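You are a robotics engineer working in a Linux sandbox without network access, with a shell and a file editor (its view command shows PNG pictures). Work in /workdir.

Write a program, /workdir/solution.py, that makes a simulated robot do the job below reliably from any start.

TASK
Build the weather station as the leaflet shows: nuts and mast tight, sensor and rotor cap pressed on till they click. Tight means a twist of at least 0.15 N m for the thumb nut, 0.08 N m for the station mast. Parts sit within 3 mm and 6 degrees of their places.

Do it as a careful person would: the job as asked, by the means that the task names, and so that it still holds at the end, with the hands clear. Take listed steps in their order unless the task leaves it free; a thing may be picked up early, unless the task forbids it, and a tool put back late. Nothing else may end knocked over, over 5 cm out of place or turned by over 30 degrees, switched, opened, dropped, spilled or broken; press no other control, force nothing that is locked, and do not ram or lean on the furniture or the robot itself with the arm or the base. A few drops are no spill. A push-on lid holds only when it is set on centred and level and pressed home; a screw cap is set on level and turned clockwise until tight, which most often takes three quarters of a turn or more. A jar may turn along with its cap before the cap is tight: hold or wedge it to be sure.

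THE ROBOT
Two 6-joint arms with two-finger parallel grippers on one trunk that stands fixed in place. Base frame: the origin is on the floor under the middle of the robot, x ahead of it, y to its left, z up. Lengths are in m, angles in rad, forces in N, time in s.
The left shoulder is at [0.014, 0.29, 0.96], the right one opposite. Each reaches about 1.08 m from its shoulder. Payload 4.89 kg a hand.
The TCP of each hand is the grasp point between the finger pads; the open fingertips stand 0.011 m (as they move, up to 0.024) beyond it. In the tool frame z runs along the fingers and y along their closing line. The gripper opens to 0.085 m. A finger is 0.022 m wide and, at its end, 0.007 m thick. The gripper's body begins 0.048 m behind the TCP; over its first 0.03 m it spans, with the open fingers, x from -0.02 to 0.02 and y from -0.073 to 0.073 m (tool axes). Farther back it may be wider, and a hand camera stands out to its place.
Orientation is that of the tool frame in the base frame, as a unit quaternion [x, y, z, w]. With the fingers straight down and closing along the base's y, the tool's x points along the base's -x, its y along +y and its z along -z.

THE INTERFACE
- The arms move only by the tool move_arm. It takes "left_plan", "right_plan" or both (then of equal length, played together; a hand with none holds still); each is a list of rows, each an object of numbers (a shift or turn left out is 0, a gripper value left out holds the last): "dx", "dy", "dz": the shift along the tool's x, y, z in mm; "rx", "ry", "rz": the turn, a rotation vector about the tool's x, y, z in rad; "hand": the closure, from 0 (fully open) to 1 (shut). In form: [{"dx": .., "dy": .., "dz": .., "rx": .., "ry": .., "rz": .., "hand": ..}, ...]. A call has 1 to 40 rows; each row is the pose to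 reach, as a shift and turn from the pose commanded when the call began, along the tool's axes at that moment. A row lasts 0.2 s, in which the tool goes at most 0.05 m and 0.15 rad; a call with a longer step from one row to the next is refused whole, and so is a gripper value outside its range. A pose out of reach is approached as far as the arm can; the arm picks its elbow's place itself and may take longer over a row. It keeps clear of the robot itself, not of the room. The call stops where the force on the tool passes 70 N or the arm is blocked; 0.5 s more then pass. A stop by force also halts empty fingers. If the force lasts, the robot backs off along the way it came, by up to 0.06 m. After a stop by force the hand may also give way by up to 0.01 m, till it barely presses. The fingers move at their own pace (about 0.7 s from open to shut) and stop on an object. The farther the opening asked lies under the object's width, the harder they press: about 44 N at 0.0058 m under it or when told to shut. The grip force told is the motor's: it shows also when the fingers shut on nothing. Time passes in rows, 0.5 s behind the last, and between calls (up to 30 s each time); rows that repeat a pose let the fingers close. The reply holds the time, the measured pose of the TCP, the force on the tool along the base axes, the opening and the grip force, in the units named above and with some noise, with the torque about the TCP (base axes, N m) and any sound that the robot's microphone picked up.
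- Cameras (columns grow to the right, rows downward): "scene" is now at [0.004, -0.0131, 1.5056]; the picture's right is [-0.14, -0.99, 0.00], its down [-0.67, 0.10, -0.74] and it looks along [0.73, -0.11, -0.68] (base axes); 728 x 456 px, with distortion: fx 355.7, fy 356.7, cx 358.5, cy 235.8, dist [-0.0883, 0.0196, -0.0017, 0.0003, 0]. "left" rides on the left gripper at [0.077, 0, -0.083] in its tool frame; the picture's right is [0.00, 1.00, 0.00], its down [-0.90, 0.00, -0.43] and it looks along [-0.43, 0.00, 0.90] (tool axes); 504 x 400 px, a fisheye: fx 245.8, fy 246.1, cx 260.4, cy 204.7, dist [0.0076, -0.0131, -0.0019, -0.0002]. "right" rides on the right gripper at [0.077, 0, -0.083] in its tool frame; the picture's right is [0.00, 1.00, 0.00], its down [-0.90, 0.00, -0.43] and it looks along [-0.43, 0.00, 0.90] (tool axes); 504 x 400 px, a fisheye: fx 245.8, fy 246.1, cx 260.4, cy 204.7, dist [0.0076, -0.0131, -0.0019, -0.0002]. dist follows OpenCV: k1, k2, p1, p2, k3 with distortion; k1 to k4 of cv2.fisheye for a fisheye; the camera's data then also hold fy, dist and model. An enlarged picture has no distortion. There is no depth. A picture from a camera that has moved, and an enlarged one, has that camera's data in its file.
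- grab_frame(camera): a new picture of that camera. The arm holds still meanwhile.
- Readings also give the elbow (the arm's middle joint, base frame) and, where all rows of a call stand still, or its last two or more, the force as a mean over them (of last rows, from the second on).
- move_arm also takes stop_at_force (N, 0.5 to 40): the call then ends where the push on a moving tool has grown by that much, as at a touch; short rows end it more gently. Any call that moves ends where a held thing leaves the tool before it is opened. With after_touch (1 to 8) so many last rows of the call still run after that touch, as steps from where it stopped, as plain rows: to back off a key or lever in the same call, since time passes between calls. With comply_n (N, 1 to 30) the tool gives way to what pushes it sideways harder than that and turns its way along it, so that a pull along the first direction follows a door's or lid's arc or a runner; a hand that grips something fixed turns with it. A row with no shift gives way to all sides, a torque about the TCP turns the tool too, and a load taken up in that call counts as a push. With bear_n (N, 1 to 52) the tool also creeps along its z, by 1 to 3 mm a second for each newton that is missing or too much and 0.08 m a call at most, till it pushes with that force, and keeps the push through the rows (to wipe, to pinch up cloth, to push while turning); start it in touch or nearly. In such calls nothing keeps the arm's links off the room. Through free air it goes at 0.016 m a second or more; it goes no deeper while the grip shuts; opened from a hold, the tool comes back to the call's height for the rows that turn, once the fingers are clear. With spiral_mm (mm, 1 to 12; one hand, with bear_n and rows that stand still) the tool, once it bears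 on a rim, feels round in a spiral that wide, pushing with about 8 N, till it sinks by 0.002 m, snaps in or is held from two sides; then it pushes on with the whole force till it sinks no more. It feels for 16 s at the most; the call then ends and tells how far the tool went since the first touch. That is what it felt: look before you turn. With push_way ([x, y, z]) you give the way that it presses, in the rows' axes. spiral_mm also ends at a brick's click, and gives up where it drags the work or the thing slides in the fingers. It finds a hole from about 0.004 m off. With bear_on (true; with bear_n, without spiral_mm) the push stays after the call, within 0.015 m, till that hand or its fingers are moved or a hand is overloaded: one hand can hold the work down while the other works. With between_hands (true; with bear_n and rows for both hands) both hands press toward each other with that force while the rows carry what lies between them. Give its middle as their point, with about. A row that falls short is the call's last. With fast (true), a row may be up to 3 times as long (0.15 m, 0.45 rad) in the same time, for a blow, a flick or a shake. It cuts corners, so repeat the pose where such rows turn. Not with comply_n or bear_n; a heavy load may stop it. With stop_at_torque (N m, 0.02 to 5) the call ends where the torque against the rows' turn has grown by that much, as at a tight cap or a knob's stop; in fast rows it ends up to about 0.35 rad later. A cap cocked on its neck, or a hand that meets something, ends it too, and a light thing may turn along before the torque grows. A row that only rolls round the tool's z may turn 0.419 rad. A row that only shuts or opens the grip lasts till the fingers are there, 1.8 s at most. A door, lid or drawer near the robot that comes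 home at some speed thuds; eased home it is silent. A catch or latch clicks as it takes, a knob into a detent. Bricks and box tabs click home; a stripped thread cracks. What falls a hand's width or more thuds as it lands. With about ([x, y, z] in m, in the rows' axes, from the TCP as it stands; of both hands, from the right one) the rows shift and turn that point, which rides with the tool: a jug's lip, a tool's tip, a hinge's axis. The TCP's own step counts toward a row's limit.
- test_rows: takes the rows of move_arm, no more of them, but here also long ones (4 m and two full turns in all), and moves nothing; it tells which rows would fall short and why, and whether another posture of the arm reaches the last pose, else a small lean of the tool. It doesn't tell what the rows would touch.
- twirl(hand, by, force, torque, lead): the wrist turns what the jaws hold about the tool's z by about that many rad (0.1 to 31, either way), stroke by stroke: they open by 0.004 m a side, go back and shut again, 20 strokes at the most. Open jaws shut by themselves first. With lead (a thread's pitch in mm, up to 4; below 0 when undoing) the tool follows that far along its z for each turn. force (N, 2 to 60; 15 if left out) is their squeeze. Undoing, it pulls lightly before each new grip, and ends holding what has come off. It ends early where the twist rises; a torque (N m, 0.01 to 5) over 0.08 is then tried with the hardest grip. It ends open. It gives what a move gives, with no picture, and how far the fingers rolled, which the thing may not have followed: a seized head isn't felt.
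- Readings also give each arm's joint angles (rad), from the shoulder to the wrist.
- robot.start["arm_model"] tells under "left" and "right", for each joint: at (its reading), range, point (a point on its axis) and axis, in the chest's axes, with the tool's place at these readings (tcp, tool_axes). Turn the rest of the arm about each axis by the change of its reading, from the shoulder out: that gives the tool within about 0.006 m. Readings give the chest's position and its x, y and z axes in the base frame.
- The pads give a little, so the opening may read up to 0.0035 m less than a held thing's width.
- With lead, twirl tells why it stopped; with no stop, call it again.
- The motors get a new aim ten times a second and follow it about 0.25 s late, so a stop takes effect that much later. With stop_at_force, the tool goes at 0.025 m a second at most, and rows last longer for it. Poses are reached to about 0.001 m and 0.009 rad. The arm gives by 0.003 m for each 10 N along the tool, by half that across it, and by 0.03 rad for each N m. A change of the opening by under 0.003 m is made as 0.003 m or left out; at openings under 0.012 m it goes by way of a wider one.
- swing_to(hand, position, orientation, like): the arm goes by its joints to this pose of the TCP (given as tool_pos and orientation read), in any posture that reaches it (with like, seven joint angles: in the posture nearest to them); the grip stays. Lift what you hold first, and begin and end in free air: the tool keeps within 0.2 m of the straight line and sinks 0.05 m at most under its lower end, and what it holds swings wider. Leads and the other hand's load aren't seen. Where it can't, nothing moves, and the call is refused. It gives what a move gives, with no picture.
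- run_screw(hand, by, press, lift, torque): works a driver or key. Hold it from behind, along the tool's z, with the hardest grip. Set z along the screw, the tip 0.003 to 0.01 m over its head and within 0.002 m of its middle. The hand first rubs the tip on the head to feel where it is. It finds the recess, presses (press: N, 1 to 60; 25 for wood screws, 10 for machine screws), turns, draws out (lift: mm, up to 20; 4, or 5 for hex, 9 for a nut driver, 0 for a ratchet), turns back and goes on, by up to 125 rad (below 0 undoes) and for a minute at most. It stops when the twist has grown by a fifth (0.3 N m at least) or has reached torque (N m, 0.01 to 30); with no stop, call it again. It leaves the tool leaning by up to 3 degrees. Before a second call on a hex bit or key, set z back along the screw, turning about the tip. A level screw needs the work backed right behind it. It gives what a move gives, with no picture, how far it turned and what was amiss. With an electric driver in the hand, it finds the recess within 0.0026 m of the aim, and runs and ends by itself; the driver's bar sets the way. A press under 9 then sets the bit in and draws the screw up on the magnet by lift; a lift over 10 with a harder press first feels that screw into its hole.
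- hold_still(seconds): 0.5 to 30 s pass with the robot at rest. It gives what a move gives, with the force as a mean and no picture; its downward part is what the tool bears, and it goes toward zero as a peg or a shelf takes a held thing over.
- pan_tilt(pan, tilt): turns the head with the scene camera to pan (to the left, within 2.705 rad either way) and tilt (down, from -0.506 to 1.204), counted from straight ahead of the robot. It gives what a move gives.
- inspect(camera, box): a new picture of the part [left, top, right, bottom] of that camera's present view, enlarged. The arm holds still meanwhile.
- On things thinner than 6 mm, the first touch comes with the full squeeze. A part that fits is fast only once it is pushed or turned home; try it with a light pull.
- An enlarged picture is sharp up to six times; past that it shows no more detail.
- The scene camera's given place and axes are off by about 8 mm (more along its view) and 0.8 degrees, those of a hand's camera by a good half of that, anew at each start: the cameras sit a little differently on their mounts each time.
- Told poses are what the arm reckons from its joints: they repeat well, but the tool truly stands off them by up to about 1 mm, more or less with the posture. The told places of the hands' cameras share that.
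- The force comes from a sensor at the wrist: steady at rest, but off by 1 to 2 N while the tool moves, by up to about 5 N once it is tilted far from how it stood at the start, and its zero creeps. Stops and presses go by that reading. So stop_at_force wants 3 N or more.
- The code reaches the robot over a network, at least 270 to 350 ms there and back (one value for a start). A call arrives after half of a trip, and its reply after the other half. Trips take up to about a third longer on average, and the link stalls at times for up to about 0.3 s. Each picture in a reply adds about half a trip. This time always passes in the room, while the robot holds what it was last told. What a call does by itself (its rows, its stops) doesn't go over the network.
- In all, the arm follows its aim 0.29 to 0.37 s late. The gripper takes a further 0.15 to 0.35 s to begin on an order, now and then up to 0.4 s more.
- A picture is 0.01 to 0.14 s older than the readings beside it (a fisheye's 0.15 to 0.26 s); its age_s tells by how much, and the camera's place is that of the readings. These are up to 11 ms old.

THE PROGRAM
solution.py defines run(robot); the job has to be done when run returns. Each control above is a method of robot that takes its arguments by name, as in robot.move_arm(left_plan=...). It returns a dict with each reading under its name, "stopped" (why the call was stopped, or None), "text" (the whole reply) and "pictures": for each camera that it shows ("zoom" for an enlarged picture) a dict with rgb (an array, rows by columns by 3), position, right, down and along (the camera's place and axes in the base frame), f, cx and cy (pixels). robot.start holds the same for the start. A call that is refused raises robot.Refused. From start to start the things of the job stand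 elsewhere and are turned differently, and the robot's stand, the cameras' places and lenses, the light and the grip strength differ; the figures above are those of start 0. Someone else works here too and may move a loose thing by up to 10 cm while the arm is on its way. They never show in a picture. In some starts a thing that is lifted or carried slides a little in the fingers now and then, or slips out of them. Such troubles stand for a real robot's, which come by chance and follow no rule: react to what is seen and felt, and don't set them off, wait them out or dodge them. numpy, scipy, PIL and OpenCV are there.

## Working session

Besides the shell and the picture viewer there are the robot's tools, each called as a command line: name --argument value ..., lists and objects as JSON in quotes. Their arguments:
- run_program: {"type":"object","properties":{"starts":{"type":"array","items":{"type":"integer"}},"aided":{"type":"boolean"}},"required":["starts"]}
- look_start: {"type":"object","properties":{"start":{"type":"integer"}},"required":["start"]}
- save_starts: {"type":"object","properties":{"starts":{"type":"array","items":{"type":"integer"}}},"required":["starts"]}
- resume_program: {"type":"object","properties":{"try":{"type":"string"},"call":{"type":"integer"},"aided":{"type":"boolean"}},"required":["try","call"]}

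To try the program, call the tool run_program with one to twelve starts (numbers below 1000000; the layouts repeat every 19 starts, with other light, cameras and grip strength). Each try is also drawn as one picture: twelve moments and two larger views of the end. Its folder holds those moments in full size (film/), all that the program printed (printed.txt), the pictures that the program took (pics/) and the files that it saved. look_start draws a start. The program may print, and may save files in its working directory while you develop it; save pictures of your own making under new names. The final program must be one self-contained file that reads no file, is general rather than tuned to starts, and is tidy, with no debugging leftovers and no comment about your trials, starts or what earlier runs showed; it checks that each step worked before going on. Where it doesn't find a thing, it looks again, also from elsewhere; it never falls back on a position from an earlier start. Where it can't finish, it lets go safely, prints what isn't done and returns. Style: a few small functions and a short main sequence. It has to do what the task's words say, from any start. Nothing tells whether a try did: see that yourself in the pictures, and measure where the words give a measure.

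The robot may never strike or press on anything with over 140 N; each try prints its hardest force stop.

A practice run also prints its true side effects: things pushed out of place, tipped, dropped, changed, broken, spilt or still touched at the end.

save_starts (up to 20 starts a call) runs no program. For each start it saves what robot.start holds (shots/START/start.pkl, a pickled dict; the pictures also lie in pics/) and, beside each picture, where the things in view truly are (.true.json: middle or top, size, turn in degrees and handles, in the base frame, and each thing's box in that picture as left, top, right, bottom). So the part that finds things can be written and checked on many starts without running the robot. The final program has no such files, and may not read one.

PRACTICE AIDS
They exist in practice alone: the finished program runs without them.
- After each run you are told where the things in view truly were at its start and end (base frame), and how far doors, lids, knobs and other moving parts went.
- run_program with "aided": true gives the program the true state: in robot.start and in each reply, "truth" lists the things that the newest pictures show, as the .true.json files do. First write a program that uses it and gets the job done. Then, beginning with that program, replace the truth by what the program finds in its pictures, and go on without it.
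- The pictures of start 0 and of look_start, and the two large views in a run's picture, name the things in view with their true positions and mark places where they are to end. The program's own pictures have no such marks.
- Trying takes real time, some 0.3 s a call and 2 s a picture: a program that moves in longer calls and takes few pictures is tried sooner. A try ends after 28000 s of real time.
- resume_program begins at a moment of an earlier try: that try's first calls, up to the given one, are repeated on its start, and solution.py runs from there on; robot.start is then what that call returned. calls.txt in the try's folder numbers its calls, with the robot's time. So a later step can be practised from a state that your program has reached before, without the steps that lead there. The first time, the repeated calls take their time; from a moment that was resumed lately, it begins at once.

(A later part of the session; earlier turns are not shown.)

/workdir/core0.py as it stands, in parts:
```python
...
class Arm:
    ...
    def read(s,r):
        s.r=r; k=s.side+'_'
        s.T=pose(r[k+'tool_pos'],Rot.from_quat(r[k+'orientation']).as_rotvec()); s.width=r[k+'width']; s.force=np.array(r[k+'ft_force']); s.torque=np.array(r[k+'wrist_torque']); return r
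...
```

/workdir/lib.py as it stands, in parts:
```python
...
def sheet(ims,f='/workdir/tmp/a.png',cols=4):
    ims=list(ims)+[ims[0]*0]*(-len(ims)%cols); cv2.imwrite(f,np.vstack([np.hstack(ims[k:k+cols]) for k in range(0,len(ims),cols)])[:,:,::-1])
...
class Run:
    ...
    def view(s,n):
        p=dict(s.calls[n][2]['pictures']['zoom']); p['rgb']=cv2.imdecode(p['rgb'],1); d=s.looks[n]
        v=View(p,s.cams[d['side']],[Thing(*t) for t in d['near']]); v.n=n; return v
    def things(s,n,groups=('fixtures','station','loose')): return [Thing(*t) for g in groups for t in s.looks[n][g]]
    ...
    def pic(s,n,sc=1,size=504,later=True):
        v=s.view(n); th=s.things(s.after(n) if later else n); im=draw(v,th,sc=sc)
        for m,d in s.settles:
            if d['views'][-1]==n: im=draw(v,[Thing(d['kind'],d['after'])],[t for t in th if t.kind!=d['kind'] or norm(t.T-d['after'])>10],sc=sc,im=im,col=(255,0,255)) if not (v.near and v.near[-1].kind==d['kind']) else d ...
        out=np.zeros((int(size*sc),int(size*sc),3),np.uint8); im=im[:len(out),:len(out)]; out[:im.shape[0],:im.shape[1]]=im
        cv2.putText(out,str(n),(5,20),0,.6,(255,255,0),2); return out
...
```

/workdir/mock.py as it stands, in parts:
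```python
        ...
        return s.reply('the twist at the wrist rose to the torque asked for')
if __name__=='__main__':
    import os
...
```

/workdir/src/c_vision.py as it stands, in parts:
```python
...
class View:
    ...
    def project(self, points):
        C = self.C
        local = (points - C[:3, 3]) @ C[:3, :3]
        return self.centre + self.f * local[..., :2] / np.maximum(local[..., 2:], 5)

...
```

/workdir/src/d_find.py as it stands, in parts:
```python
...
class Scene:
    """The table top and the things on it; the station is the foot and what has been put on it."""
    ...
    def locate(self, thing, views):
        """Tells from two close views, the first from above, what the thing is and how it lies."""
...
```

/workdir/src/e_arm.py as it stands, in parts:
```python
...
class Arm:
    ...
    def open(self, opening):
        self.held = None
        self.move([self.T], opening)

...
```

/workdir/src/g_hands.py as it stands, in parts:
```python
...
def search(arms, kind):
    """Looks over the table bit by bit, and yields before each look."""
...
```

```bash
cd /workdir && cat lib.py dev.py f.sh ed.py && ls runs runs/* | head -80 && df -h . | tail -1
```

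```text
import glob as _g
for _f in sorted(_g.glob('/workdir/src/[a-z]_*.py')): exec(compile(open(_f).read(),_f,'exec'))
def draw(view,things,others=None,sc=1,im=None,col=(0,255,0)):
    im=cv2.resize(np.uint8(view.rgb),None,fx=sc,fy=sc) if im is None else im
    for t in things:
        P,S=view.edges(t,things if others is None else others)
        for a,b in zip((view.project(carried(t.T,P-S*.3))+.5)*sc-.5,(view.project(carried(t.T,P+S*.3))+.5)*sc-.5):
            cv2.line(im,tuple(np.round(a*16).astype(int)),tuple(np.round(b*16).astype(int)),col,1,cv2.LINE_AA,4)
    return im
def sheet(ims,f='/workdir/tmp/a.png',cols=4):
    ims=list(ims)+[ims[0]*0]*(-len(ims)%cols); cv2.imwrite(f,np.vstack([np.hstack(ims[k:k+cols]) for k in range(0,len(ims),cols)])[:,:,::-1])
PAL=dict(table=(70,50,40),wood=(200,150,90),grass=(60,110,20),green=(0,170,120),blue=(60,120,255),white=(255,255,255),grey=(170,0,200),yellow=(255,230,0),orange=(255,120,0),red=(255,0,0))
def classes(view):
    ev=view.colours(); return np.uint8(sum(np.maximum(ev[k],0)[...,None]*np.array(c) for k,c in PAL.items()))
import pickle
def stream(f):
    f=open(f,'rb')
    while True:
        try: yield pickle.load(f)
        except (EOFError,pickle.UnpicklingError): return
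class Run:
    "a recorded run: R.view(n), R.things(n), R.settles, R.calls[n]"
    def __init__(s,name):
        s.dir=_g.glob(f'/workdir/runs/{name}*' if '_' in str(name) else f'/workdir/runs/*_start{name}')[0] if '_' in str(name) else sorted(_g.glob(f'/workdir/runs/*_start{name}'))[-1]
        s.calls=[c for c in stream(s.dir+'/rec.pkl') if not isinstance(c[2],str)]
        for c in s.calls[1:]:
            if c[0]!='inspect': c[2]['pictures']={}
        s.looks={}; s.settles=[]; s.cams={}
        for n,w,d in stream(s.dir+'/snap.pkl'):
            if w=='look': s.looks[n]=d
            elif w=='settle': s.settles.append((n,d))
        for n,d in s.looks.items():
            c=s.cams.setdefault(d['side'],Camera()); c.error,c.table=d['error'],d['table']
    def view(s,n):
        p=dict(s.calls[n][2]['pictures']['zoom']); p['rgb']=cv2.imdecode(p['rgb'],1); d=s.looks[n]
        v=View(p,s.cams[d['side']],[Thing(*t) for t in d['near']]); v.n=n; return v
    def things(s,n,groups=('fixtures','station','loose')): return [Thing(*t) for g in groups for t in s.looks[n][g]]
    def after(s,n): return min([m for m in s.looks if m>n] or [n])
    def pic(s,n,sc=1,size=504,later=True):
        v=s.view(n); th=s.things(s.after(n) if later else n); im=draw(v,th,sc=sc)
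        for m,d in s.settles:
            if d['views'][-1]==n: im=draw(v,[Thing(d['kind'],d['after'])],[t for t in th if t.kind!=d['kind'] or norm(t.T-d['after'])>10],sc=sc,im=im,col=(255,0,255)) if not (v.near and v.near[-1].kind==d['kind']) else draw(View_without(v),[Thing(d['kind'],d['after'])],[],sc=sc,im=im,col=(255,0,255))
        out=np.zeros((int(size*sc),int(size*sc),3),np.uint8); im=im[:len(out),:len(out)]; out[:im.shape[0],:im.shape[1]]=im
        cv2.putText(out,str(n),(5,20),0,.6,(255,255,0),2); return out
def View_without(v):
    import copy; v=copy.copy(v); v.near=v.near[:-1]; return v
def recal(R,zs=.2,quiet=False):
    ns=sorted(R.looks); log=open(R.dir+'/log.txt').read().split('\n')
    for c in [int(l.split()[0]) for l in log if '> calibrate' in l]:
        vs=[n for n in ns if n>c][:6]; th=R.things(R.after(vs[-1])); views=[R.view(n) for n in vs]
        t=min([t for t in th if t.kind in('foot','louvre','roof')],key=lambda t:sum(norm(v.project(t.middle)-v.size/2) for v in views))
        t.T=pose(np.r_[t.T[:2,3],TABLE])@spin(turn_of(t.T)[2]); views[0].camera.error=views[0].camera.error.copy()
        for _ in 0,1: fit(t,views,th,(8,8,zs,.001,.001,.08),reaches=(8,6,4,3,3,3),camera=views[0].camera)
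        if not quiet: print(t.kind,t.T[:3,3].round(1),views[0].camera.error[:3,3].round(1),turn_of(views[0].camera.error).round(4))


# ================= development footer (never part of the final program)
import pickle as _pickle, time as _time, traceback as _tb
class _D: log=None; n=0; t=0.; views=0; depth=0; arms=None; scene=None; hook=None; snap=None; limit=3600
def _say(*a):
    print(f'{_D.n:4d} {_D.t:6.1f} {_time.process_time():5.1f} '+'  '*_D.depth+' '.join(map(str,a)),file=_D.log,flush=True)
def _snap(what,d):
    if _D.snap: _pickle.dump((_D.n,what,d),_D.snap); _D.snap.flush()
def _s(x):
    if isinstance(x,Thing): return f'{x.kind}({x.T[0,3]:.1f},{x.T[1,3]:.1f},{x.T[2,3]-740:.1f} up{x.T[2,2]:.2f}'+(f' c{x.credit:.2f})' if x.credit<9 else ')')
    if isinstance(x,Arm): return x.name
    if isinstance(x,View): return f'v{getattr(x,"n","?")}'
    if isinstance(x,Step): return f'{x.kind}#{[s is x for s in STEPS].index(True)+1}'
    if isinstance(x,Options): return f'{x.arm.name}:{x.possible.sum()}'
    if isinstance(x,np.ndarray):
        if x.shape==(4,4): return f'[{x[0,3]:.1f},{x[1,3]:.1f},{x[2,3]-740:.1f} lean{lean_of(x):.2f}]'
        return str(x.round(1).tolist()) if x.size<7 else f'arr{x.shape}'
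    if isinstance(x,(list,tuple)):
        if x and isinstance(x[0],Arm) and len(x)==2 and isinstance(x[1],Arm): return ''
        return '('+' '.join(map(_s,x[:8]))+')'
    if isinstance(x,(float,np.floating)): return f'{x:.2f}'
    if isinstance(x,(Scene,dict)): return ''
    return getattr(x,'__name__',None) or str(x)
def _trace(owner,name,enter=True):
    f=owner[name] if isinstance(owner,dict) else getattr(owner,name)
    @functools.wraps(f)
    def g(*a,**k):
        head=name+' '+' '.join(map(_s,a))
        if enter: _say('>',head)
        if _D.hook: _D.hook(name,a,k)
        _D.depth+=enter
        try: r=f(*a,**k)
        except (Mishap,Unfinished) as e:
            _D.depth-=enter; _say('!',name,repr(e)); raise
        _D.depth-=enter
        if r is not None or not enter: _say('<' if enter else '=',name if enter else head,'->',_s(r))
        return r
    if isinstance(owner,dict): owner[name]=g
    else: setattr(owner,name,g)
for _n in 'survey calibrate stand_foot mount look_over bring find examine take relay hand_over set_down put_aside lower press_home screw_nut screw_mast twirl carry_foot survey_round check_grasp'.split():
    if _n in globals(): _trace(globals(),_n)
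for _n in 'is_seated plan_site plan_relay plan_handover plan_rake best_pair'.split():
    if _n in globals(): _trace(globals(),_n,False)
for _k,_v in FINISH.items(): FINISH[_k]=globals()[_v.__name__]
_trace(Arm,'touch',False)
_settle=settle
def settle(thing,views,others,*a,**k):
    T=thing.T; m=thing.middle; r=_settle(thing,views,others,*a,**k)
    _say('  settle',_s(thing),_s(views),'moved',_s(thing.middle-m),'turn',(turn_of(thing.T@inv(T))*100).round(1).tolist(),f'share {r:.2f}')
    _snap('settle',dict(kind=thing.kind,before=T,after=thing.T,views=[getattr(v,'n',0) for v in views],share=r))
    if _D.hook: _D.hook('settled',(thing,views,others,T),{})
    return r
def _changes(name):
    f=getattr(Scene,name)
    def g(self,*a,**k):
        old=list(self.loose); r=f(self,*a,**k)
        d=['+'+_s(t) for t in self.loose if t not in old]+['-'+_s(t) for t in old if t not in self.loose]
        if d: _say(' ',name,' '.join(d))
        if _D.hook: _D.hook(name,(self,*a),k)
        return r
    setattr(Scene,name,g)
for _n in ('discover','forget','locate'): _changes(_n)
_route=Arm.route
def _route2(self,goal,spheres):
    try: return _route(self,goal,spheres)
    except Mishap:
        _say('NO ROUTE',self.name,_s(self.T),_s(goal),self.joints(np.array([self.T,goal])).round(2).tolist())
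        _pickle.dump((self.name,self.T,goal,spheres,[(t.kind,t.T) for t in self.obstacles()]),open('noroute.pkl','wb')); raise
Arm.route=_route2
_look=Arm.look
def _look2(self,*a,**k):
    v=_look(self,*a,**k); v.n=_D.n; sc=self.scene
    L=lambda ts:[(t.kind,t.T) for t in ts]
    _snap('look',dict(side=self.name,error=self.camera.error,table=self.camera.table,near=L(v.near),fixtures=L(sc.fixtures),station=L(sc.station),loose=L(sc.loose),T=self.T,width=self.width,grasp=self.grasp if self.held else None))
    return v
Arm.look=_look2
_init=Arm.__init__
def _init2(self,*a):
    _init(self,*a); _D.arms=((_D.arms or [])+[self])[-2:]; _D.scene=self.scene
Arm.__init__=_init2
class _Recorder:
    def __init__(s,robot,rec):
        s.r,s.start,s.Refused,s.rec=robot,robot.start,robot.Refused,rec
        if rec: _pickle.dump(('start',{},robot.start),rec); rec.flush()
    def __getattr__(s,k):
        def f(**kw):
            try: r=getattr(s.r,k)(**kw)
            except s.Refused as e:
                _say('REFUSED',k,e)
                if s.rec: _pickle.dump((k,kw,str(e)),s.rec); s.rec.flush()
                raise
            _D.n+=1; _D.t=r.get('t',_D.t)
            if _D.t>_D.limit: raise RuntimeError('time limit')
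            if s.rec:
                q=dict(r); q['pictures']={c:{**p,'rgb':cv2.imencode('.png',p['rgb'])[1]} for c,p in (r.get('pictures') or {}).items()}
                _pickle.dump((k,kw,q),s.rec); s.rec.flush()
            extra=[l for l in r.get('text','').split('\n') if l and not l.startswith(('t:','left_','right_','chest','head','left joints','right joints','pictures'))]
            side='left' if 'left_plan' in kw or kw.get('hand')=='left' else 'right'
            opts={a:b for a,b in kw.items() if not a.endswith('plan') and a!='push_way'}
            if k not in('inspect','grab_frame','hold_still') and (extra or opts):
                _say(f'  [{k} {side} {opts}] z={r[side+"_tool_pos"][2]*1000-740:.1f} w={r[side+"_width"]*1000:.1f} F={r[side+"_ft_force"]}',' | '.join(extra).replace("the force on the tool changed by as much as was asked; the commanded pose now lies on the row's line, as far along as the tool got",'force')[:400])
            return r
        return f
_run=run
def run(robot,log='log.txt',rec='rec.pkl',snap='snap.pkl'):
    _D.snap=snap and open(snap,'wb'); _D.log=open(log,'w'); _D.n=_D.depth=0
    try: _run(_Recorder(robot,rec and open(rec,'wb')))
    except Exception:
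        _say(_tb.format_exc()); print(_tb.format_exc()[-600:])
    _say('END',' '.join(map(_s,_D.scene.station))); print(f'calls {_D.n} t {_D.t:.0f} cpu {_time.process_time():.0f} mem {__import__("resource").getrusage(0).ru_maxrss//1024}')
grep -v "examine\|locate\|move_arm.*force': 5.0}.*\] \(stopped in row [0-9]* (.* hand): force\)\?$\|> find\|< find\|check_grasp\|best_pair\|bring\|allow a turn" $1 | cut -c1-5,13-17,19-${2:-190} | sed 's/   */ /g'
import glob,re
def path(p): return glob.glob(f'/workdir/src/{p}_*.py')[0] if len(p)==1 else p
def rep(p,a,b,n=1):
    p=path(p); s=open(p).read(); assert s.count(a)>=1,(p,a); assert n==0 or s.count(a)==n,(p,a,s.count(a)); open(p,'w').write(s.replace(a,b))
def fn(p,name,new):
    "replace a function or method"
    p=path(p); s=open(p).read(); m=re.search(rf'^( *)(def|class) {name}\b.*\n((\1 +.*|\s*)\n)*',s+'\n',re.M); assert m,name
    old=m.group(0).rstrip('\n'); assert old in s; open(p,'w').write(s.replace(old,new.strip('\n')))
runs:
002_start0
003_start0
004_start1
004_start2
004_start3
004_start4
004_start5
004_start6
004_start7
004_start8
004_start9
005_start0
005_start10
005_start11
005_start12
005_start13
005_start14
005_start15
005_start16
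005_start17
005_start18
006_start0
007_start0
008_start0
009_start0
010_start19
010_start38
011_start19
012_start19
013_start19
014_start19
015_start19
016_start21
017_start20
017_start22
017_start23
017_start24
017_start25
017_start26
017_start27
017_start28
017_start29
017_start30
017_start31
017_start32
018_start33
018_start34
018_start35
018_start36
018_start37
018_start57
019_start76
019_start78
019_start80
019_start85
019_start91
020_start76
020_start80
020_start91
021_start0
021_start100
021_start102
021_start91
021_start97
021_start99
023_start115
023_start117
023_start118
023_start120
023_start122
023_start123
023_start126
023_start128
023_start130
023_start131

runs/002_start0:
calls.txt
film
/dev/vda        252G  4.6G   77G   6% /
```

```bash
cd /workdir && ./f.sh runs/023_start115/log.txt 170 | awk '$1>=405 && $1<=470' | head -70; cat > tmp/v.py <<'E'
exec(open('/workdir/lib.py').read())
R=Run(115)
ns=[n for n in sorted(R.looks) if 415<=n<=470]
print(ns)
sheet([R.pic(n) for n in ns[:12]],cols=4)
E
python3 tmp/v.py
```

```text
 410 64.0 settle nut(889.8,330.0,-0.0 up1.00 c1.09) (v408 v410) moved [-0.0, -0.0, 0.0] turn [0.0, -0.0, -0.6] share 0.63
 410 64.2 > take left:13 36 nut(889.8,330.0,0.0 up1.00 c1.13) (v408 v410)
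 412 64.6 settle nut(889.8,329.9,-0.3 up1.00 c1.13) (v408 v410 v412) moved [-0.0, -0.1, -0.3] turn [-0.0, 0.0, -0.0] share 0.61
 414 64.6 = touch left [889.8,329.9,26.6 lean0.00] -> 0.43
 417 64.6 [move_arm left {}] z=175.1 w=0.0 F=[0.0, 0.6, 0.6] stopped in row 5 (left hand): the held thing left the tool; the commanded pose is now the measure
 417 64.6! mount Mishap('the nut slipped out')
 420 64.7> survey_round [889.5, 326.9, 894.9]
 423 65.0 discover +nut(837.8,323.4,-0.0 up1.00 c1.20)
 423 65.0> mount nut#12
 423 65.0 > look_over nut#12
 425 65.2 settle foot(691.0,-128.9,-1.1 up1.00 c1.28) (v425) moved [0.1, 0.3, -1.1] turn [0.0, -0.0, 0.0] share 0.92
 427 65.3 settle nut(686.3,-166.8,112.1 up1.00) (v425 v427) moved [0.0, -0.3, -0.3] turn [0.0, -0.0, -0.0] share 0.10
 427 65.4 = is_seated nut#12 (v425 v427) -> None
 431 66.1 settle nut(837.9,323.4,12.7 up-1.00 c1.01) (v429 v431) moved [0.5, -0.0, -0.9] turn [0.0, -0.0, -0.4] share 0.64
 431 66.4 > relay nut(837.9,323.4,13.8 up-1.00 c1.14) (v429 v431) (left) (left:4 right:4)
 431 67.2 = plan_relay nut(837.9,323.4,13.8 up-1.00 c1.14) (left:8 right:0) (left) (left:4 right:4) -> (left:8 left:8 0)
 431 67.2 > take left:8 0 nut(837.9,323.4,13.8 up-1.00 c1.14) (v429 v431)
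 433 67.5 settle nut(837.8,323.6,12.8 up-1.00 c1.14) (v429 v431 v433) moved [-0.0, 0.2, -1.0] turn [0.0, -0.0, -0.0] share 0.59
 435 67.5 = touch left [837.8,323.6,26.2 lean0.00] -> 0.62
 437 67.5 > set_down left [845.0,330.0,14.8 lean0.00]
 439 67.7 settle nut(844.7,329.7,44.4 up-1.00) (v439) moved [-0.0, 0.0, -0.2] turn [-0.0, -0.9, 0.1] share 0.61
 441 67.7 = touch left [845.2,329.6,22.9 lean0.02] -> 3.70
 447 68.5 settle nut(845.1,329.9,13.5 up-1.00 c1.13) (v445 v447) moved [0.1, 0.1, -0.1] turn [0.0, 0.0, 0.5] share 0.69
 447 68.7 > relay nut(845.1,329.9,13.8 up-1.00 c1.19) (v445 v447) (left) (left:4 right:4)
 447 69.5 = plan_relay nut(845.1,329.9,13.8 up-1.00 c1.19) (left:8 right:0) (left) (left:4 right:4) -> (left:8 left:8 0)
 447 69.5 > take left:8 0 nut(845.1,329.9,13.8 up-1.00 c1.19) (v445 v447)
 449 69.7 settle nut(845.0,330.1,13.1 up-1.00 c1.19) (v445 v447 v449) moved [-0.0, 0.3, -0.7] turn [0.0, -0.0, 0.0] share 0.63
 451 69.7 = touch left [845.0,330.1,26.6 lean0.00] -> 0.76
 453 69.7 > set_down left [845.0,330.0,14.8 lean0.00]
 455 69.9 settle nut(845.4,331.1,45.1 up-1.00) (v455) moved [0.4, 1.3, -0.4] turn [-0.0, -0.9, 0.0] share 0.62
 457 69.9 = touch left [844.9,329.3,23.2 lean0.01] -> 3.88
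 463 70.5 settle nut(844.4,329.7,13.8 up-1.00 c1.09) (v461 v463) moved [0.2, -0.2, 0.1] turn [0.0, 0.0, 0.8] share 0.68
 463 70.6 > relay nut(844.4,329.7,13.8 up-1.00 c1.18) (v461 v463) (left) (left:4 right:4)
 463 71.4 = plan_relay nut(844.4,329.7,13.8 up-1.00 c1.18) (left:8 right:0) (left) (left:4 right:4) -> (left:8 left:8 0)
 463 71.4 > take left:8 0 nut(844.4,329.7,13.8 up-1.00 c1.18) (v461 v463)
 465 71.6 settle nut(844.4,329.8,13.6 up-1.00 c1.18) (v461 v463 v465) moved [-0.0, 0.1, -0.2] turn [0.0, -0.0, 0.0] share 0.62
 467 71.6 = touch left [844.4,329.8,27.0 lean0.00] -> 0.64
 469 71.6 > set_down left [845.0,330.0,14.8 lean0.00]
[420, 423, 425, 427, 429, 431, 433, 439, 445, 447, 449, 455, 461, 463, 465]
```

View /workdir/tmp/a.png

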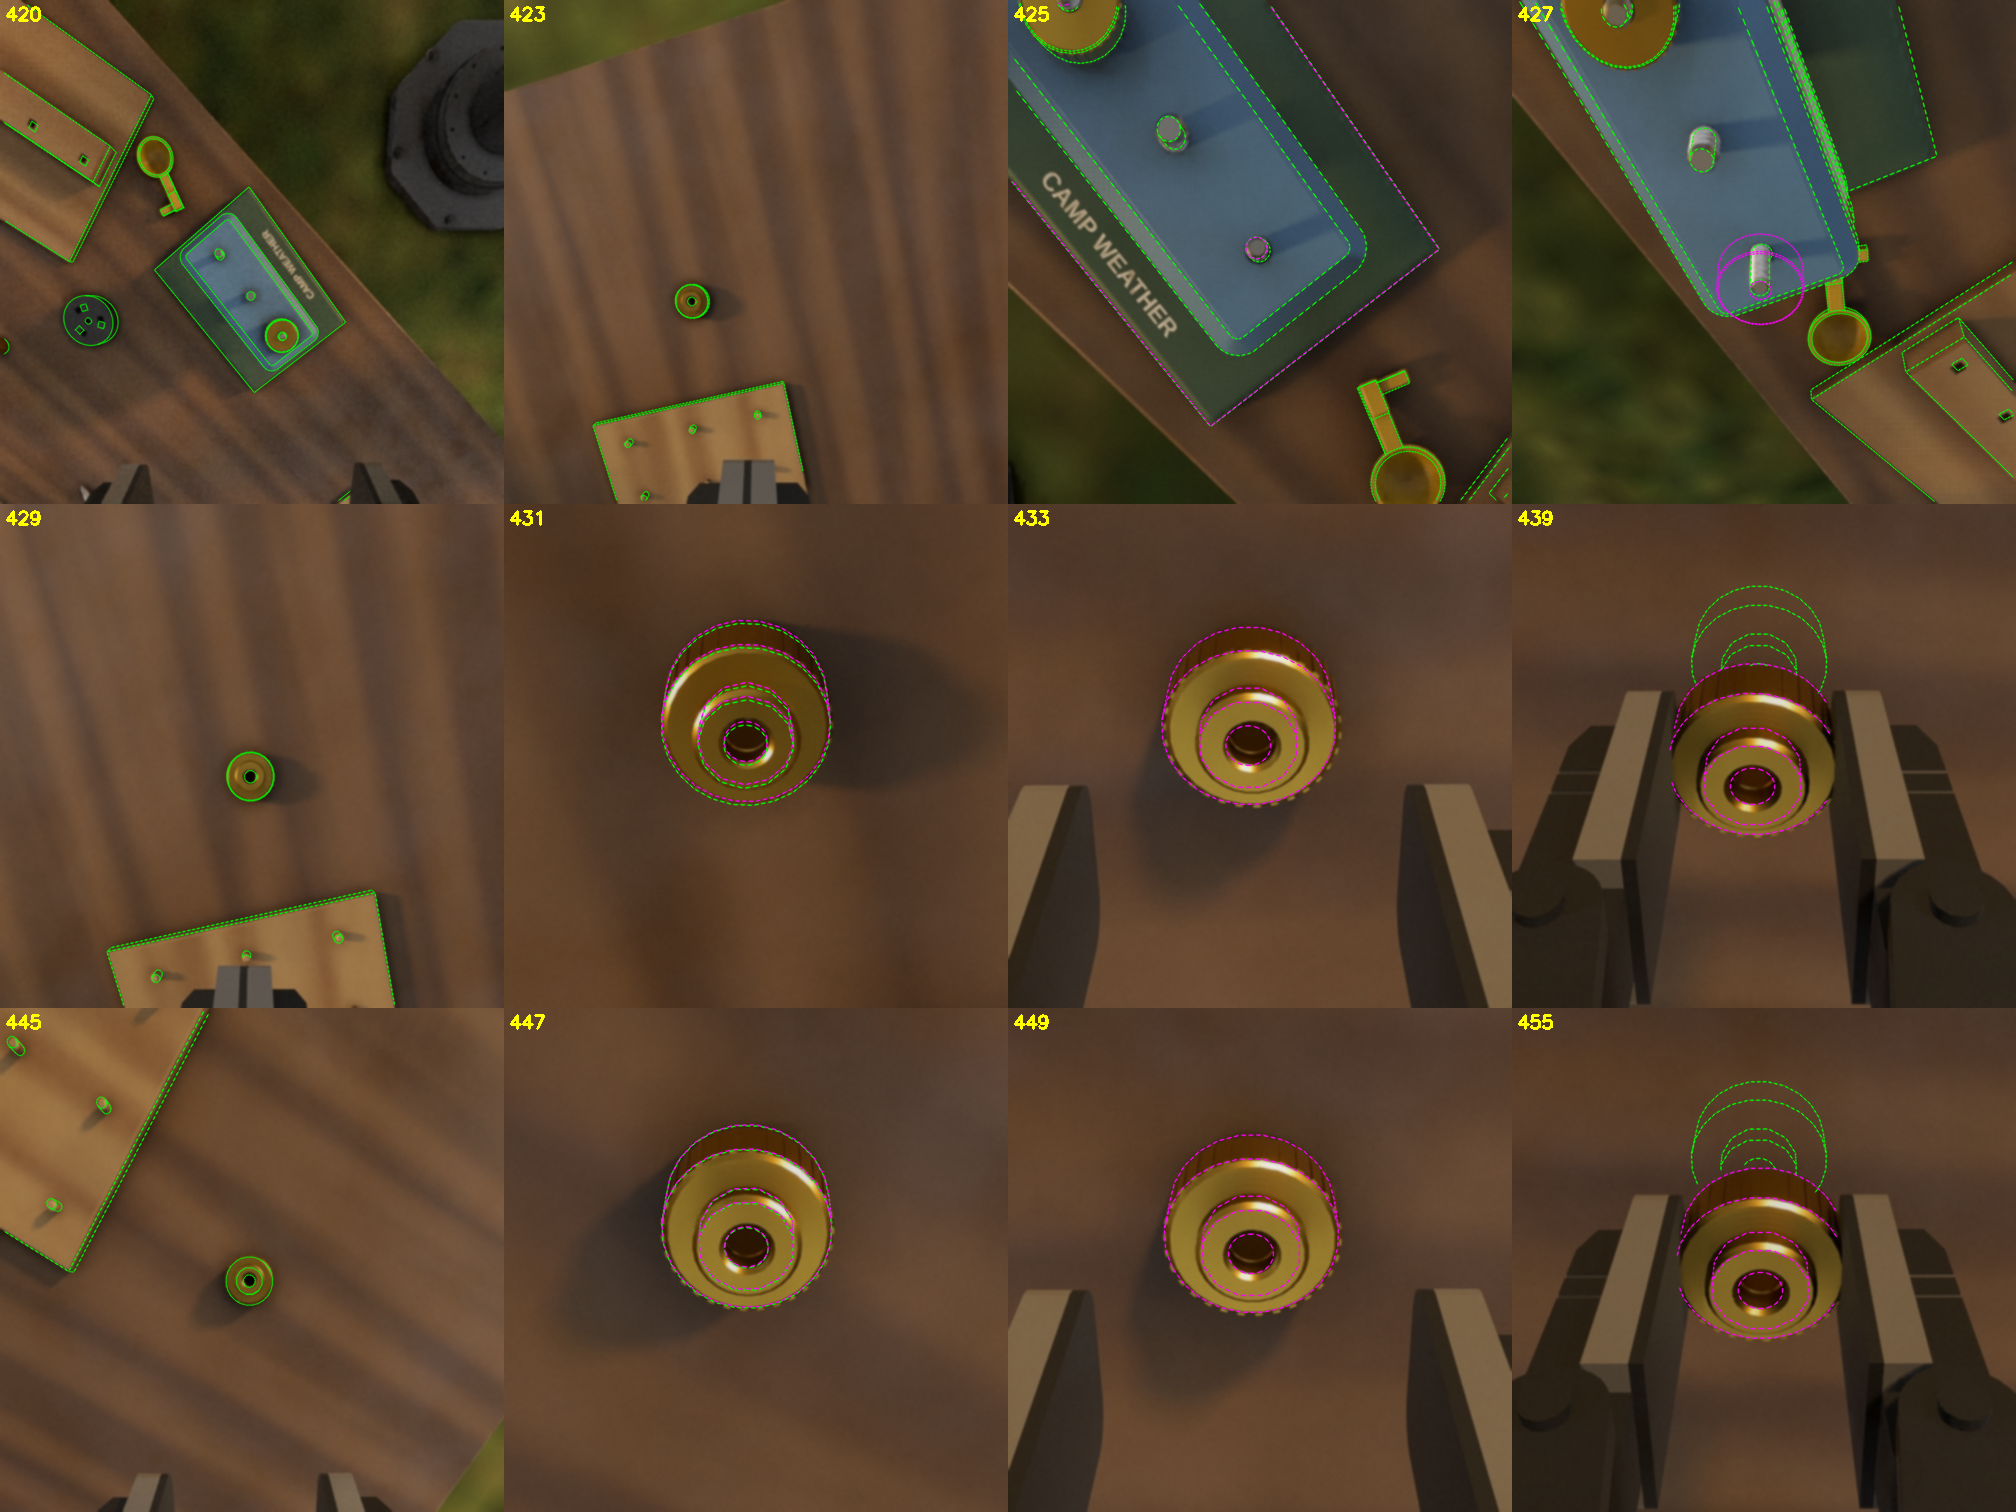

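```bash
cd /workdir && ./f.sh runs/023_start115/log.txt 210 | awk '$1>=590 && $1<=640' | head -50; cat > tmp/v.py <<'E'
exec(open('/workdir/lib.py').read())
R=Run(115)
ns=[n for n in sorted(R.looks) if 590<=n<=640]
print(ns)
sheet([R.pic(n,.75) for n in ns[-12:]],cols=4)
E
python3 tmp/v.py
```

```text
 591 87.7 settle foot(690.8,-129.1,-0.4 up1.00 c1.28) (v591) moved [0.0, -0.3, -0.4] turn [0.0, 0.0, -0.2] share 0.90
 593 87.9 settle nut(685.7,-166.3,111.1 up1.00) (v591 v593) moved [-0.3, 0.4, -1.3] turn [0.0, -0.0, -0.1] share 0.20
 593 88.0 = is_seated nut#12 (v591 v593) -> None
 598 88.9 settle nut(844.8,329.9,-4.2 up1.00 c0.99) (v596 v598) moved [0.4, -0.0, -3.5] turn [-0.0, -0.0, 0.8] share 0.64
 598 89.1 > take left:13 36 nut(844.8,329.9,0.0 up1.00 c1.14) (v596 v598)
 600 89.4 settle nut(844.5,330.2,-3.5 up1.00 c1.14) (v596 v598 v600) moved [-0.3, 0.3, -3.5] turn [-0.0, 0.0, 0.0] share 0.61
 602 89.4 = touch left [844.5,330.2,23.4 lean0.00] -> 0.45
 606 89.7 settle nut(684.6,-166.0,134.8 up1.00) (v606) moved [-0.1, 0.7, -1.3] turn [-0.1, -0.6, 0.1] share 0.57
 606 89.8 settle foot(689.5,-128.8,-0.2 up1.00 c1.28) (v606) moved [-1.3, 0.3, -0.3] turn [0.0, -0.0, 0.8] share 0.86
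 606 89.8 > lower left nut#12 [685.2,-167.2,136.1 lean0.01]
 608 89.8 = touch left [684.7,-166.5,138.5 lean0.01] -> 10.36
 609 89.8 [move_arm left {'bear_n': 9, 'spiral_mm': 3.5}] z=130.9 w=24.3 F=[-0.2, 0.0, 1.9] the left tool went since the first touch: [0.001, -0.0003, -0.018] | stopped in row 3 (left hand): it sa
 610 89.8 = touch left [685.6,-166.8,138.5 lean0.00] -> 0.49
 610 89.8 < lower -> True
 613 90.0 settle nut(684.0,-166.1,105.5 up1.00) (v613) moved [-1.1, 0.3, -7.0] turn [-0.0, -0.0, 0.1] share 0.66
 613 90.0 = is_seated nut#12 (v613) -> None
 613 90.0! mount Mishap('the nut is not on its seat')
 617 90.1> survey_round [685.6, -166.2, 855.9]
 619 90.6 discover +nut(685.2,-167.2,124.8 up1.00 c0.63)
 619 90.6> mount nut#12
 619 90.6 > look_over nut#12
 621 90.7 settle foot(690.9,-129.1,-0.6 up1.00 c1.28) (v621) moved [1.4, -0.4, -0.6] turn [0.0, 0.0, -0.8] share 0.91
 623 90.9 settle nut(686.0,-166.4,110.3 up1.00) (v621 v623) moved [-0.2, 0.4, -2.2] turn [-0.0, -0.0, 0.1] share 0.53
 623 91.0 = is_seated nut#12 (v621 v623) -> True
 623 91.0 < look_over -> True
 623 91.0> screw_nut nut(686.0,-166.4,112.5 up1.00)
 623 91.0 > twirl nut(686.0,-166.4,112.5 up1.00) 75
 625 91.0 = touch right [686.0,-166.4,139.4 lean0.00] -> 0.36
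 626 91.1 [twirl right {'hand': 'right', 'by': 20, 'lead': 1, 'torque': 0.22}] z=142.5 w=24.3 F=[-0.1, 0.4, 0.5] fingers rolled: 19.024 | strokes: 7
 627 91.2 [twirl right {'hand': 'right', 'by': 20, 'lead': 1, 'torque': 0.22}] z=148.6 w=0.0 F=[0.5, 0.5, 0.3] fingers rolled: 6.283 | strokes: 3 | stopped: the grip shut on nothing
 629 91.2 < twirl -> the grip shut on nothing
 629 91.2! screw_nut Mishap('the nut is not tight: the grip shut on nothing')
 631 91.2> screw_nut nut(686.0,-166.4,121.7 up1.00)
 631 91.2 > twirl nut(686.0,-166.4,121.7 up1.00) 75
 633 91.3 = touch right [686.0,-166.4,148.6 lean0.00] -> 0.16
 634 91.3 [twirl right {'hand': 'right', 'by': 20, 'lead': 1, 'torque': 0.22}] z=148.6 w=0.0 F=[0.2, 0.3, 1.2] fingers rolled: 0.0 | strokes: 0 | stopped: the jaws are shut, and hold nothing
 636 91.3 < twirl -> the jaws are shut, and hold nothing
 636 91.3! screw_nut Mishap('the nut is not tight: the jaws are shut, and hold nothing')
 638 91.4> screw_nut nut(686.0,-166.4,121.7 up1.00)
 638 91.4 > twirl nut(686.0,-166.4,121.7 up1.00) 75
 640 91.4 = touch right [686.0,-166.4,148.6 lean0.00] -> 0.45
[591, 593, 596, 598, 600, 606, 613, 617, 619, 621, 623, 631, 638]
```

View /workdir/tmp/a.png

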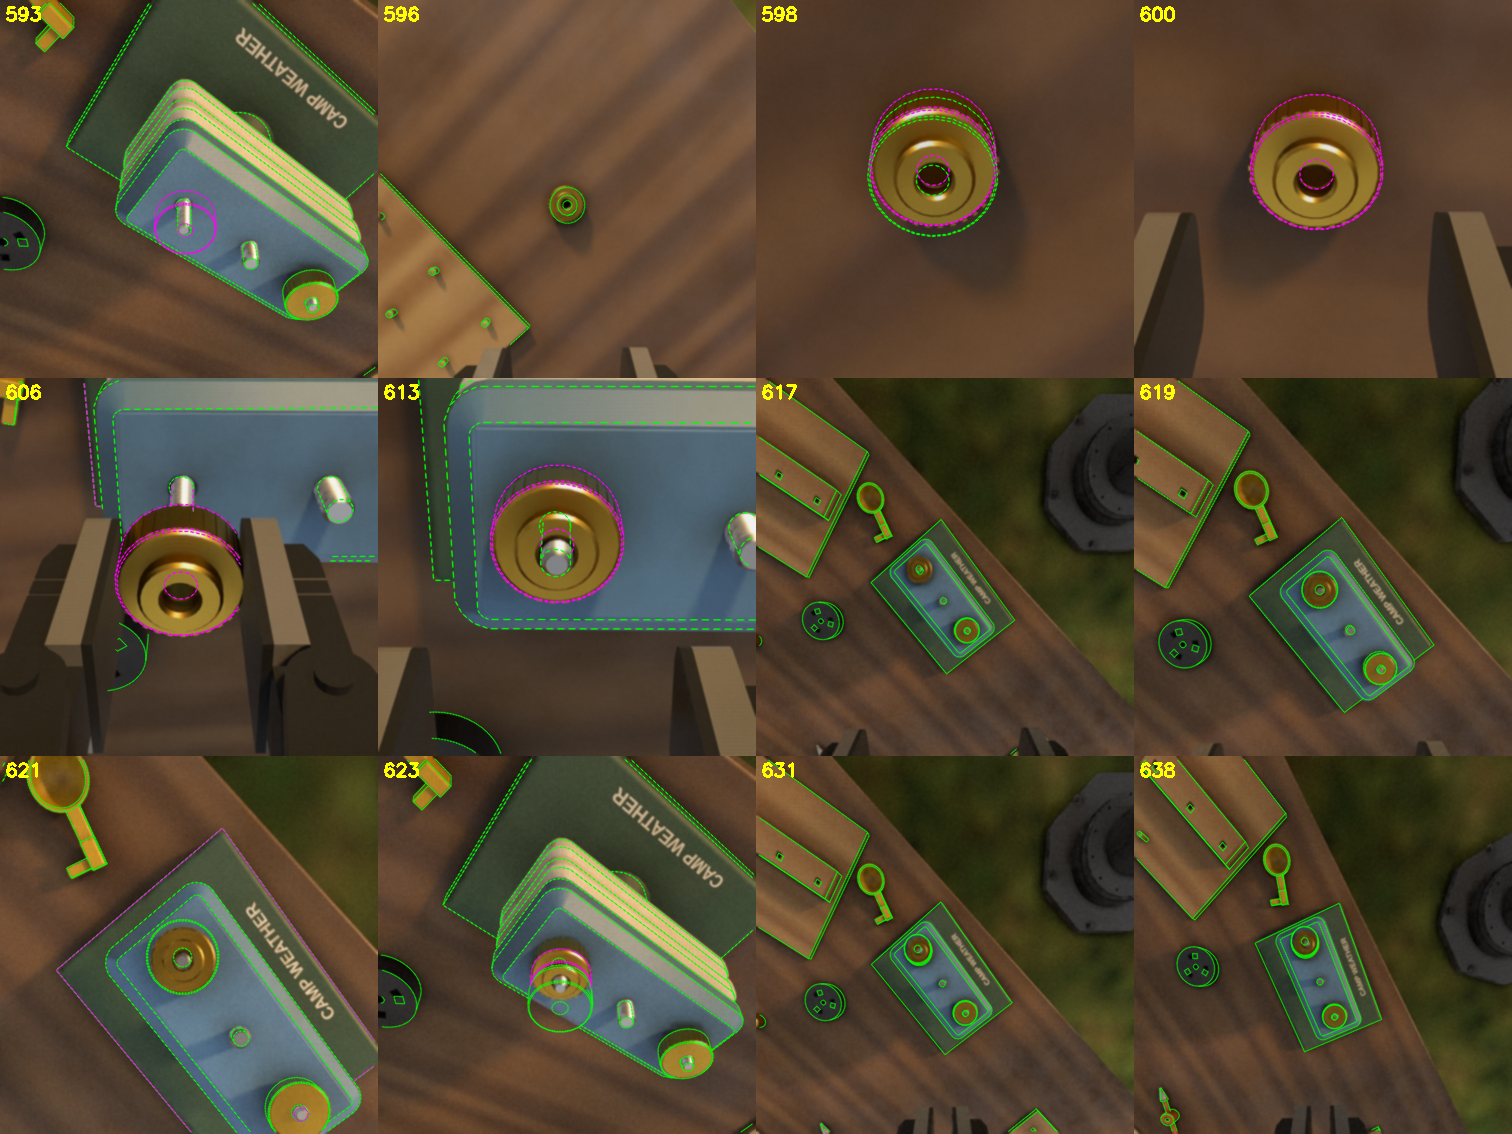

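```bash
cd /workdir && cat > loc.py <<'E'
"replays the recorded locate calls: python3 loc.py TAG RUN..."
import sys,time,re
exec(open('/workdir/lib.py').read())
def cases(R):
    log=open(R.dir+'/log.txt').read().split('\n')
    lost=set(); out=[]
    for i,l in enumerate(log):
        m=re.search(r"the (\w+) (slipped out|is not on its seat)",l)
        if m: lost.add(m.group(1))
        m=re.search(r'< examine -> \((\w+)\(([-\d.]+),([-\d.]+),([-\d.]+) up([-\d.]+) c([\d.]+)\) \(v(\d+) v(\d+)\)',l)
        if m: out.append((m.group(1),np.array([float(m.group(k)) for k in (2,3,4)]),float(m.group(5)),float(m.group(6)),int(m.group(7)),int(m.group(8)),set(lost)))
    return out
def scene_at(R,n,lost):
    sc=Scene(); sc.fixtures,sc.station,sc.loose=(R.things(n,(g,)) for g in ('fixtures','station','loose'))
    for t in sc.loose: t.credit=1
    sc.upset|=lost; sc.lost=set(lost); sc.depths=np.full((260,560),100.)
    return sc
def replay(R,c):
    kind,p,up,cr,a,b,lost=c; sc=scene_at(R,b,lost); views=[R.view(a),R.view(b)]
    t=min(sc.loose,key=lambda t:norm(views[1].project(t.middle)-views[1].size/2))
    return sc.locate(t,views),views,sc
if __name__=='__main__':
    res={}
    for name in sys.argv[2:]:
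        R=Run(name); t0=time.process_time()
        for c in cases(R):
            t,views,sc=replay(R,c); kind,p,up,cr,a,b,lost=c
            res[name,b]=t and (t.kind,t.T,t.credit)
            if t is None or t.kind!=kind or abs(t.T[2,2]-up)>.1 or norm(t.T[:3,3]-p-[0,0,740])>2.5 or t.credit<1.0:
                print(name,b,kind,p,up,cr,'->',t and (t.kind,(t.T[:3,3]-[0,0,740]).round(1).tolist(),round(float(t.T[2,2]),2),round(float(t.credit),2)),flush=True)
        print(name,len(cases(R)),'cases',round(time.process_time()-t0),'s',flush=True)
    pickle.dump(res,open(f'/workdir/tmp/loc_{sys.argv[1]}.pkl','wb'))
E
export OMP_NUM_THREADS=1; (python3 loc.py a 115 117 118 120 122 > tmp/l1.txt 2>&1 & python3 loc.py b 123 126 128 130 131 > tmp/l2.txt 2>&1; wait); cat tmp/l1.txt tmp/l2.txt | cut -c1-150
```

```text
115 28 cases 14 s
117 27 cases 17 s
118 26 cases 13 s
120 26 cases 13 s
122 27 cases 17 s
123 326 spacer [963.1   3.9   7.4] -0.0 0.95 -> ('spacer', [963.1, 3.9, 7.4], -0.0, 0.95)
123 356 spacer [699.9 -22.8  91.8] 1.0 0.94 -> ('spacer', [699.9, -22.8, 91.8], 1.0, 0.94)
123 385 spacer [696.1 -18.9  83. ] 1.0 0.85 -> ('spacer', [696.1, -18.9, 83.0], 1.0, 0.85)
123 399 spacer [698.8 -21.4  84.4] 1.0 0.87 -> ('spacer', [698.8, -21.4, 84.4], 1.0, 0.87)
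123 413 spacer [696.1 -21.2  88.7] 1.0 0.83 -> ('spacer', [696.1, -21.2, 88.7], 1.0, 0.83)
123 442 spacer [696.2 -21.5  92. ] 1.0 0.88 -> ('spacer', [696.2, -21.5, 92.0], 1.0, 0.88)
123 471 spacer [700.4 -19.1  87.3] 1.0 0.84 -> ('spacer', [700.4, -19.1, 87.3], 1.0, 0.84)
123 485 spacer [699.2 -18.5  78.5] 1.0 0.87 -> ('spacer', [699.2, -18.5, 78.5], 1.0, 0.87)
123 23 cases 15 s
126 27 cases 16 s
128 30 cases 16 s
130 29 cases 12 s
131 27 cases 17 s
```

```bash
cd /workdir && cat > tmp/v.py <<'E'
exec(open('/workdir/lib.py').read())
R=Run(123)
ns=sorted(R.looks)
sel=[]
for b in (326,356,385,399,442,485):
    sel+=[ns[ns.index(b)-1],b]
print(sel)
ims=[]
for n in sel:
    im=R.pic(n,1)
    if sel.index(n)%2==0:
        v=R.view(n); s=[d for m,d in R.settles if d['views'][0]==n][0]; c=v.project(s['after'][:3,3]).astype(int).clip(84,420)
        im=cv2.resize(np.uint8(v.rgb)[c[1]-84:c[1]+84,c[0]-84:c[0]+84],(504,504))
    ims.append(im)
sheet([cv2.resize(i,(378,378)) for i in ims],cols=4)
E
python3 tmp/v.py
```

```text
[324, 326, 354, 356, 383, 385, 397, 399, 440, 442, 483, 485]
```

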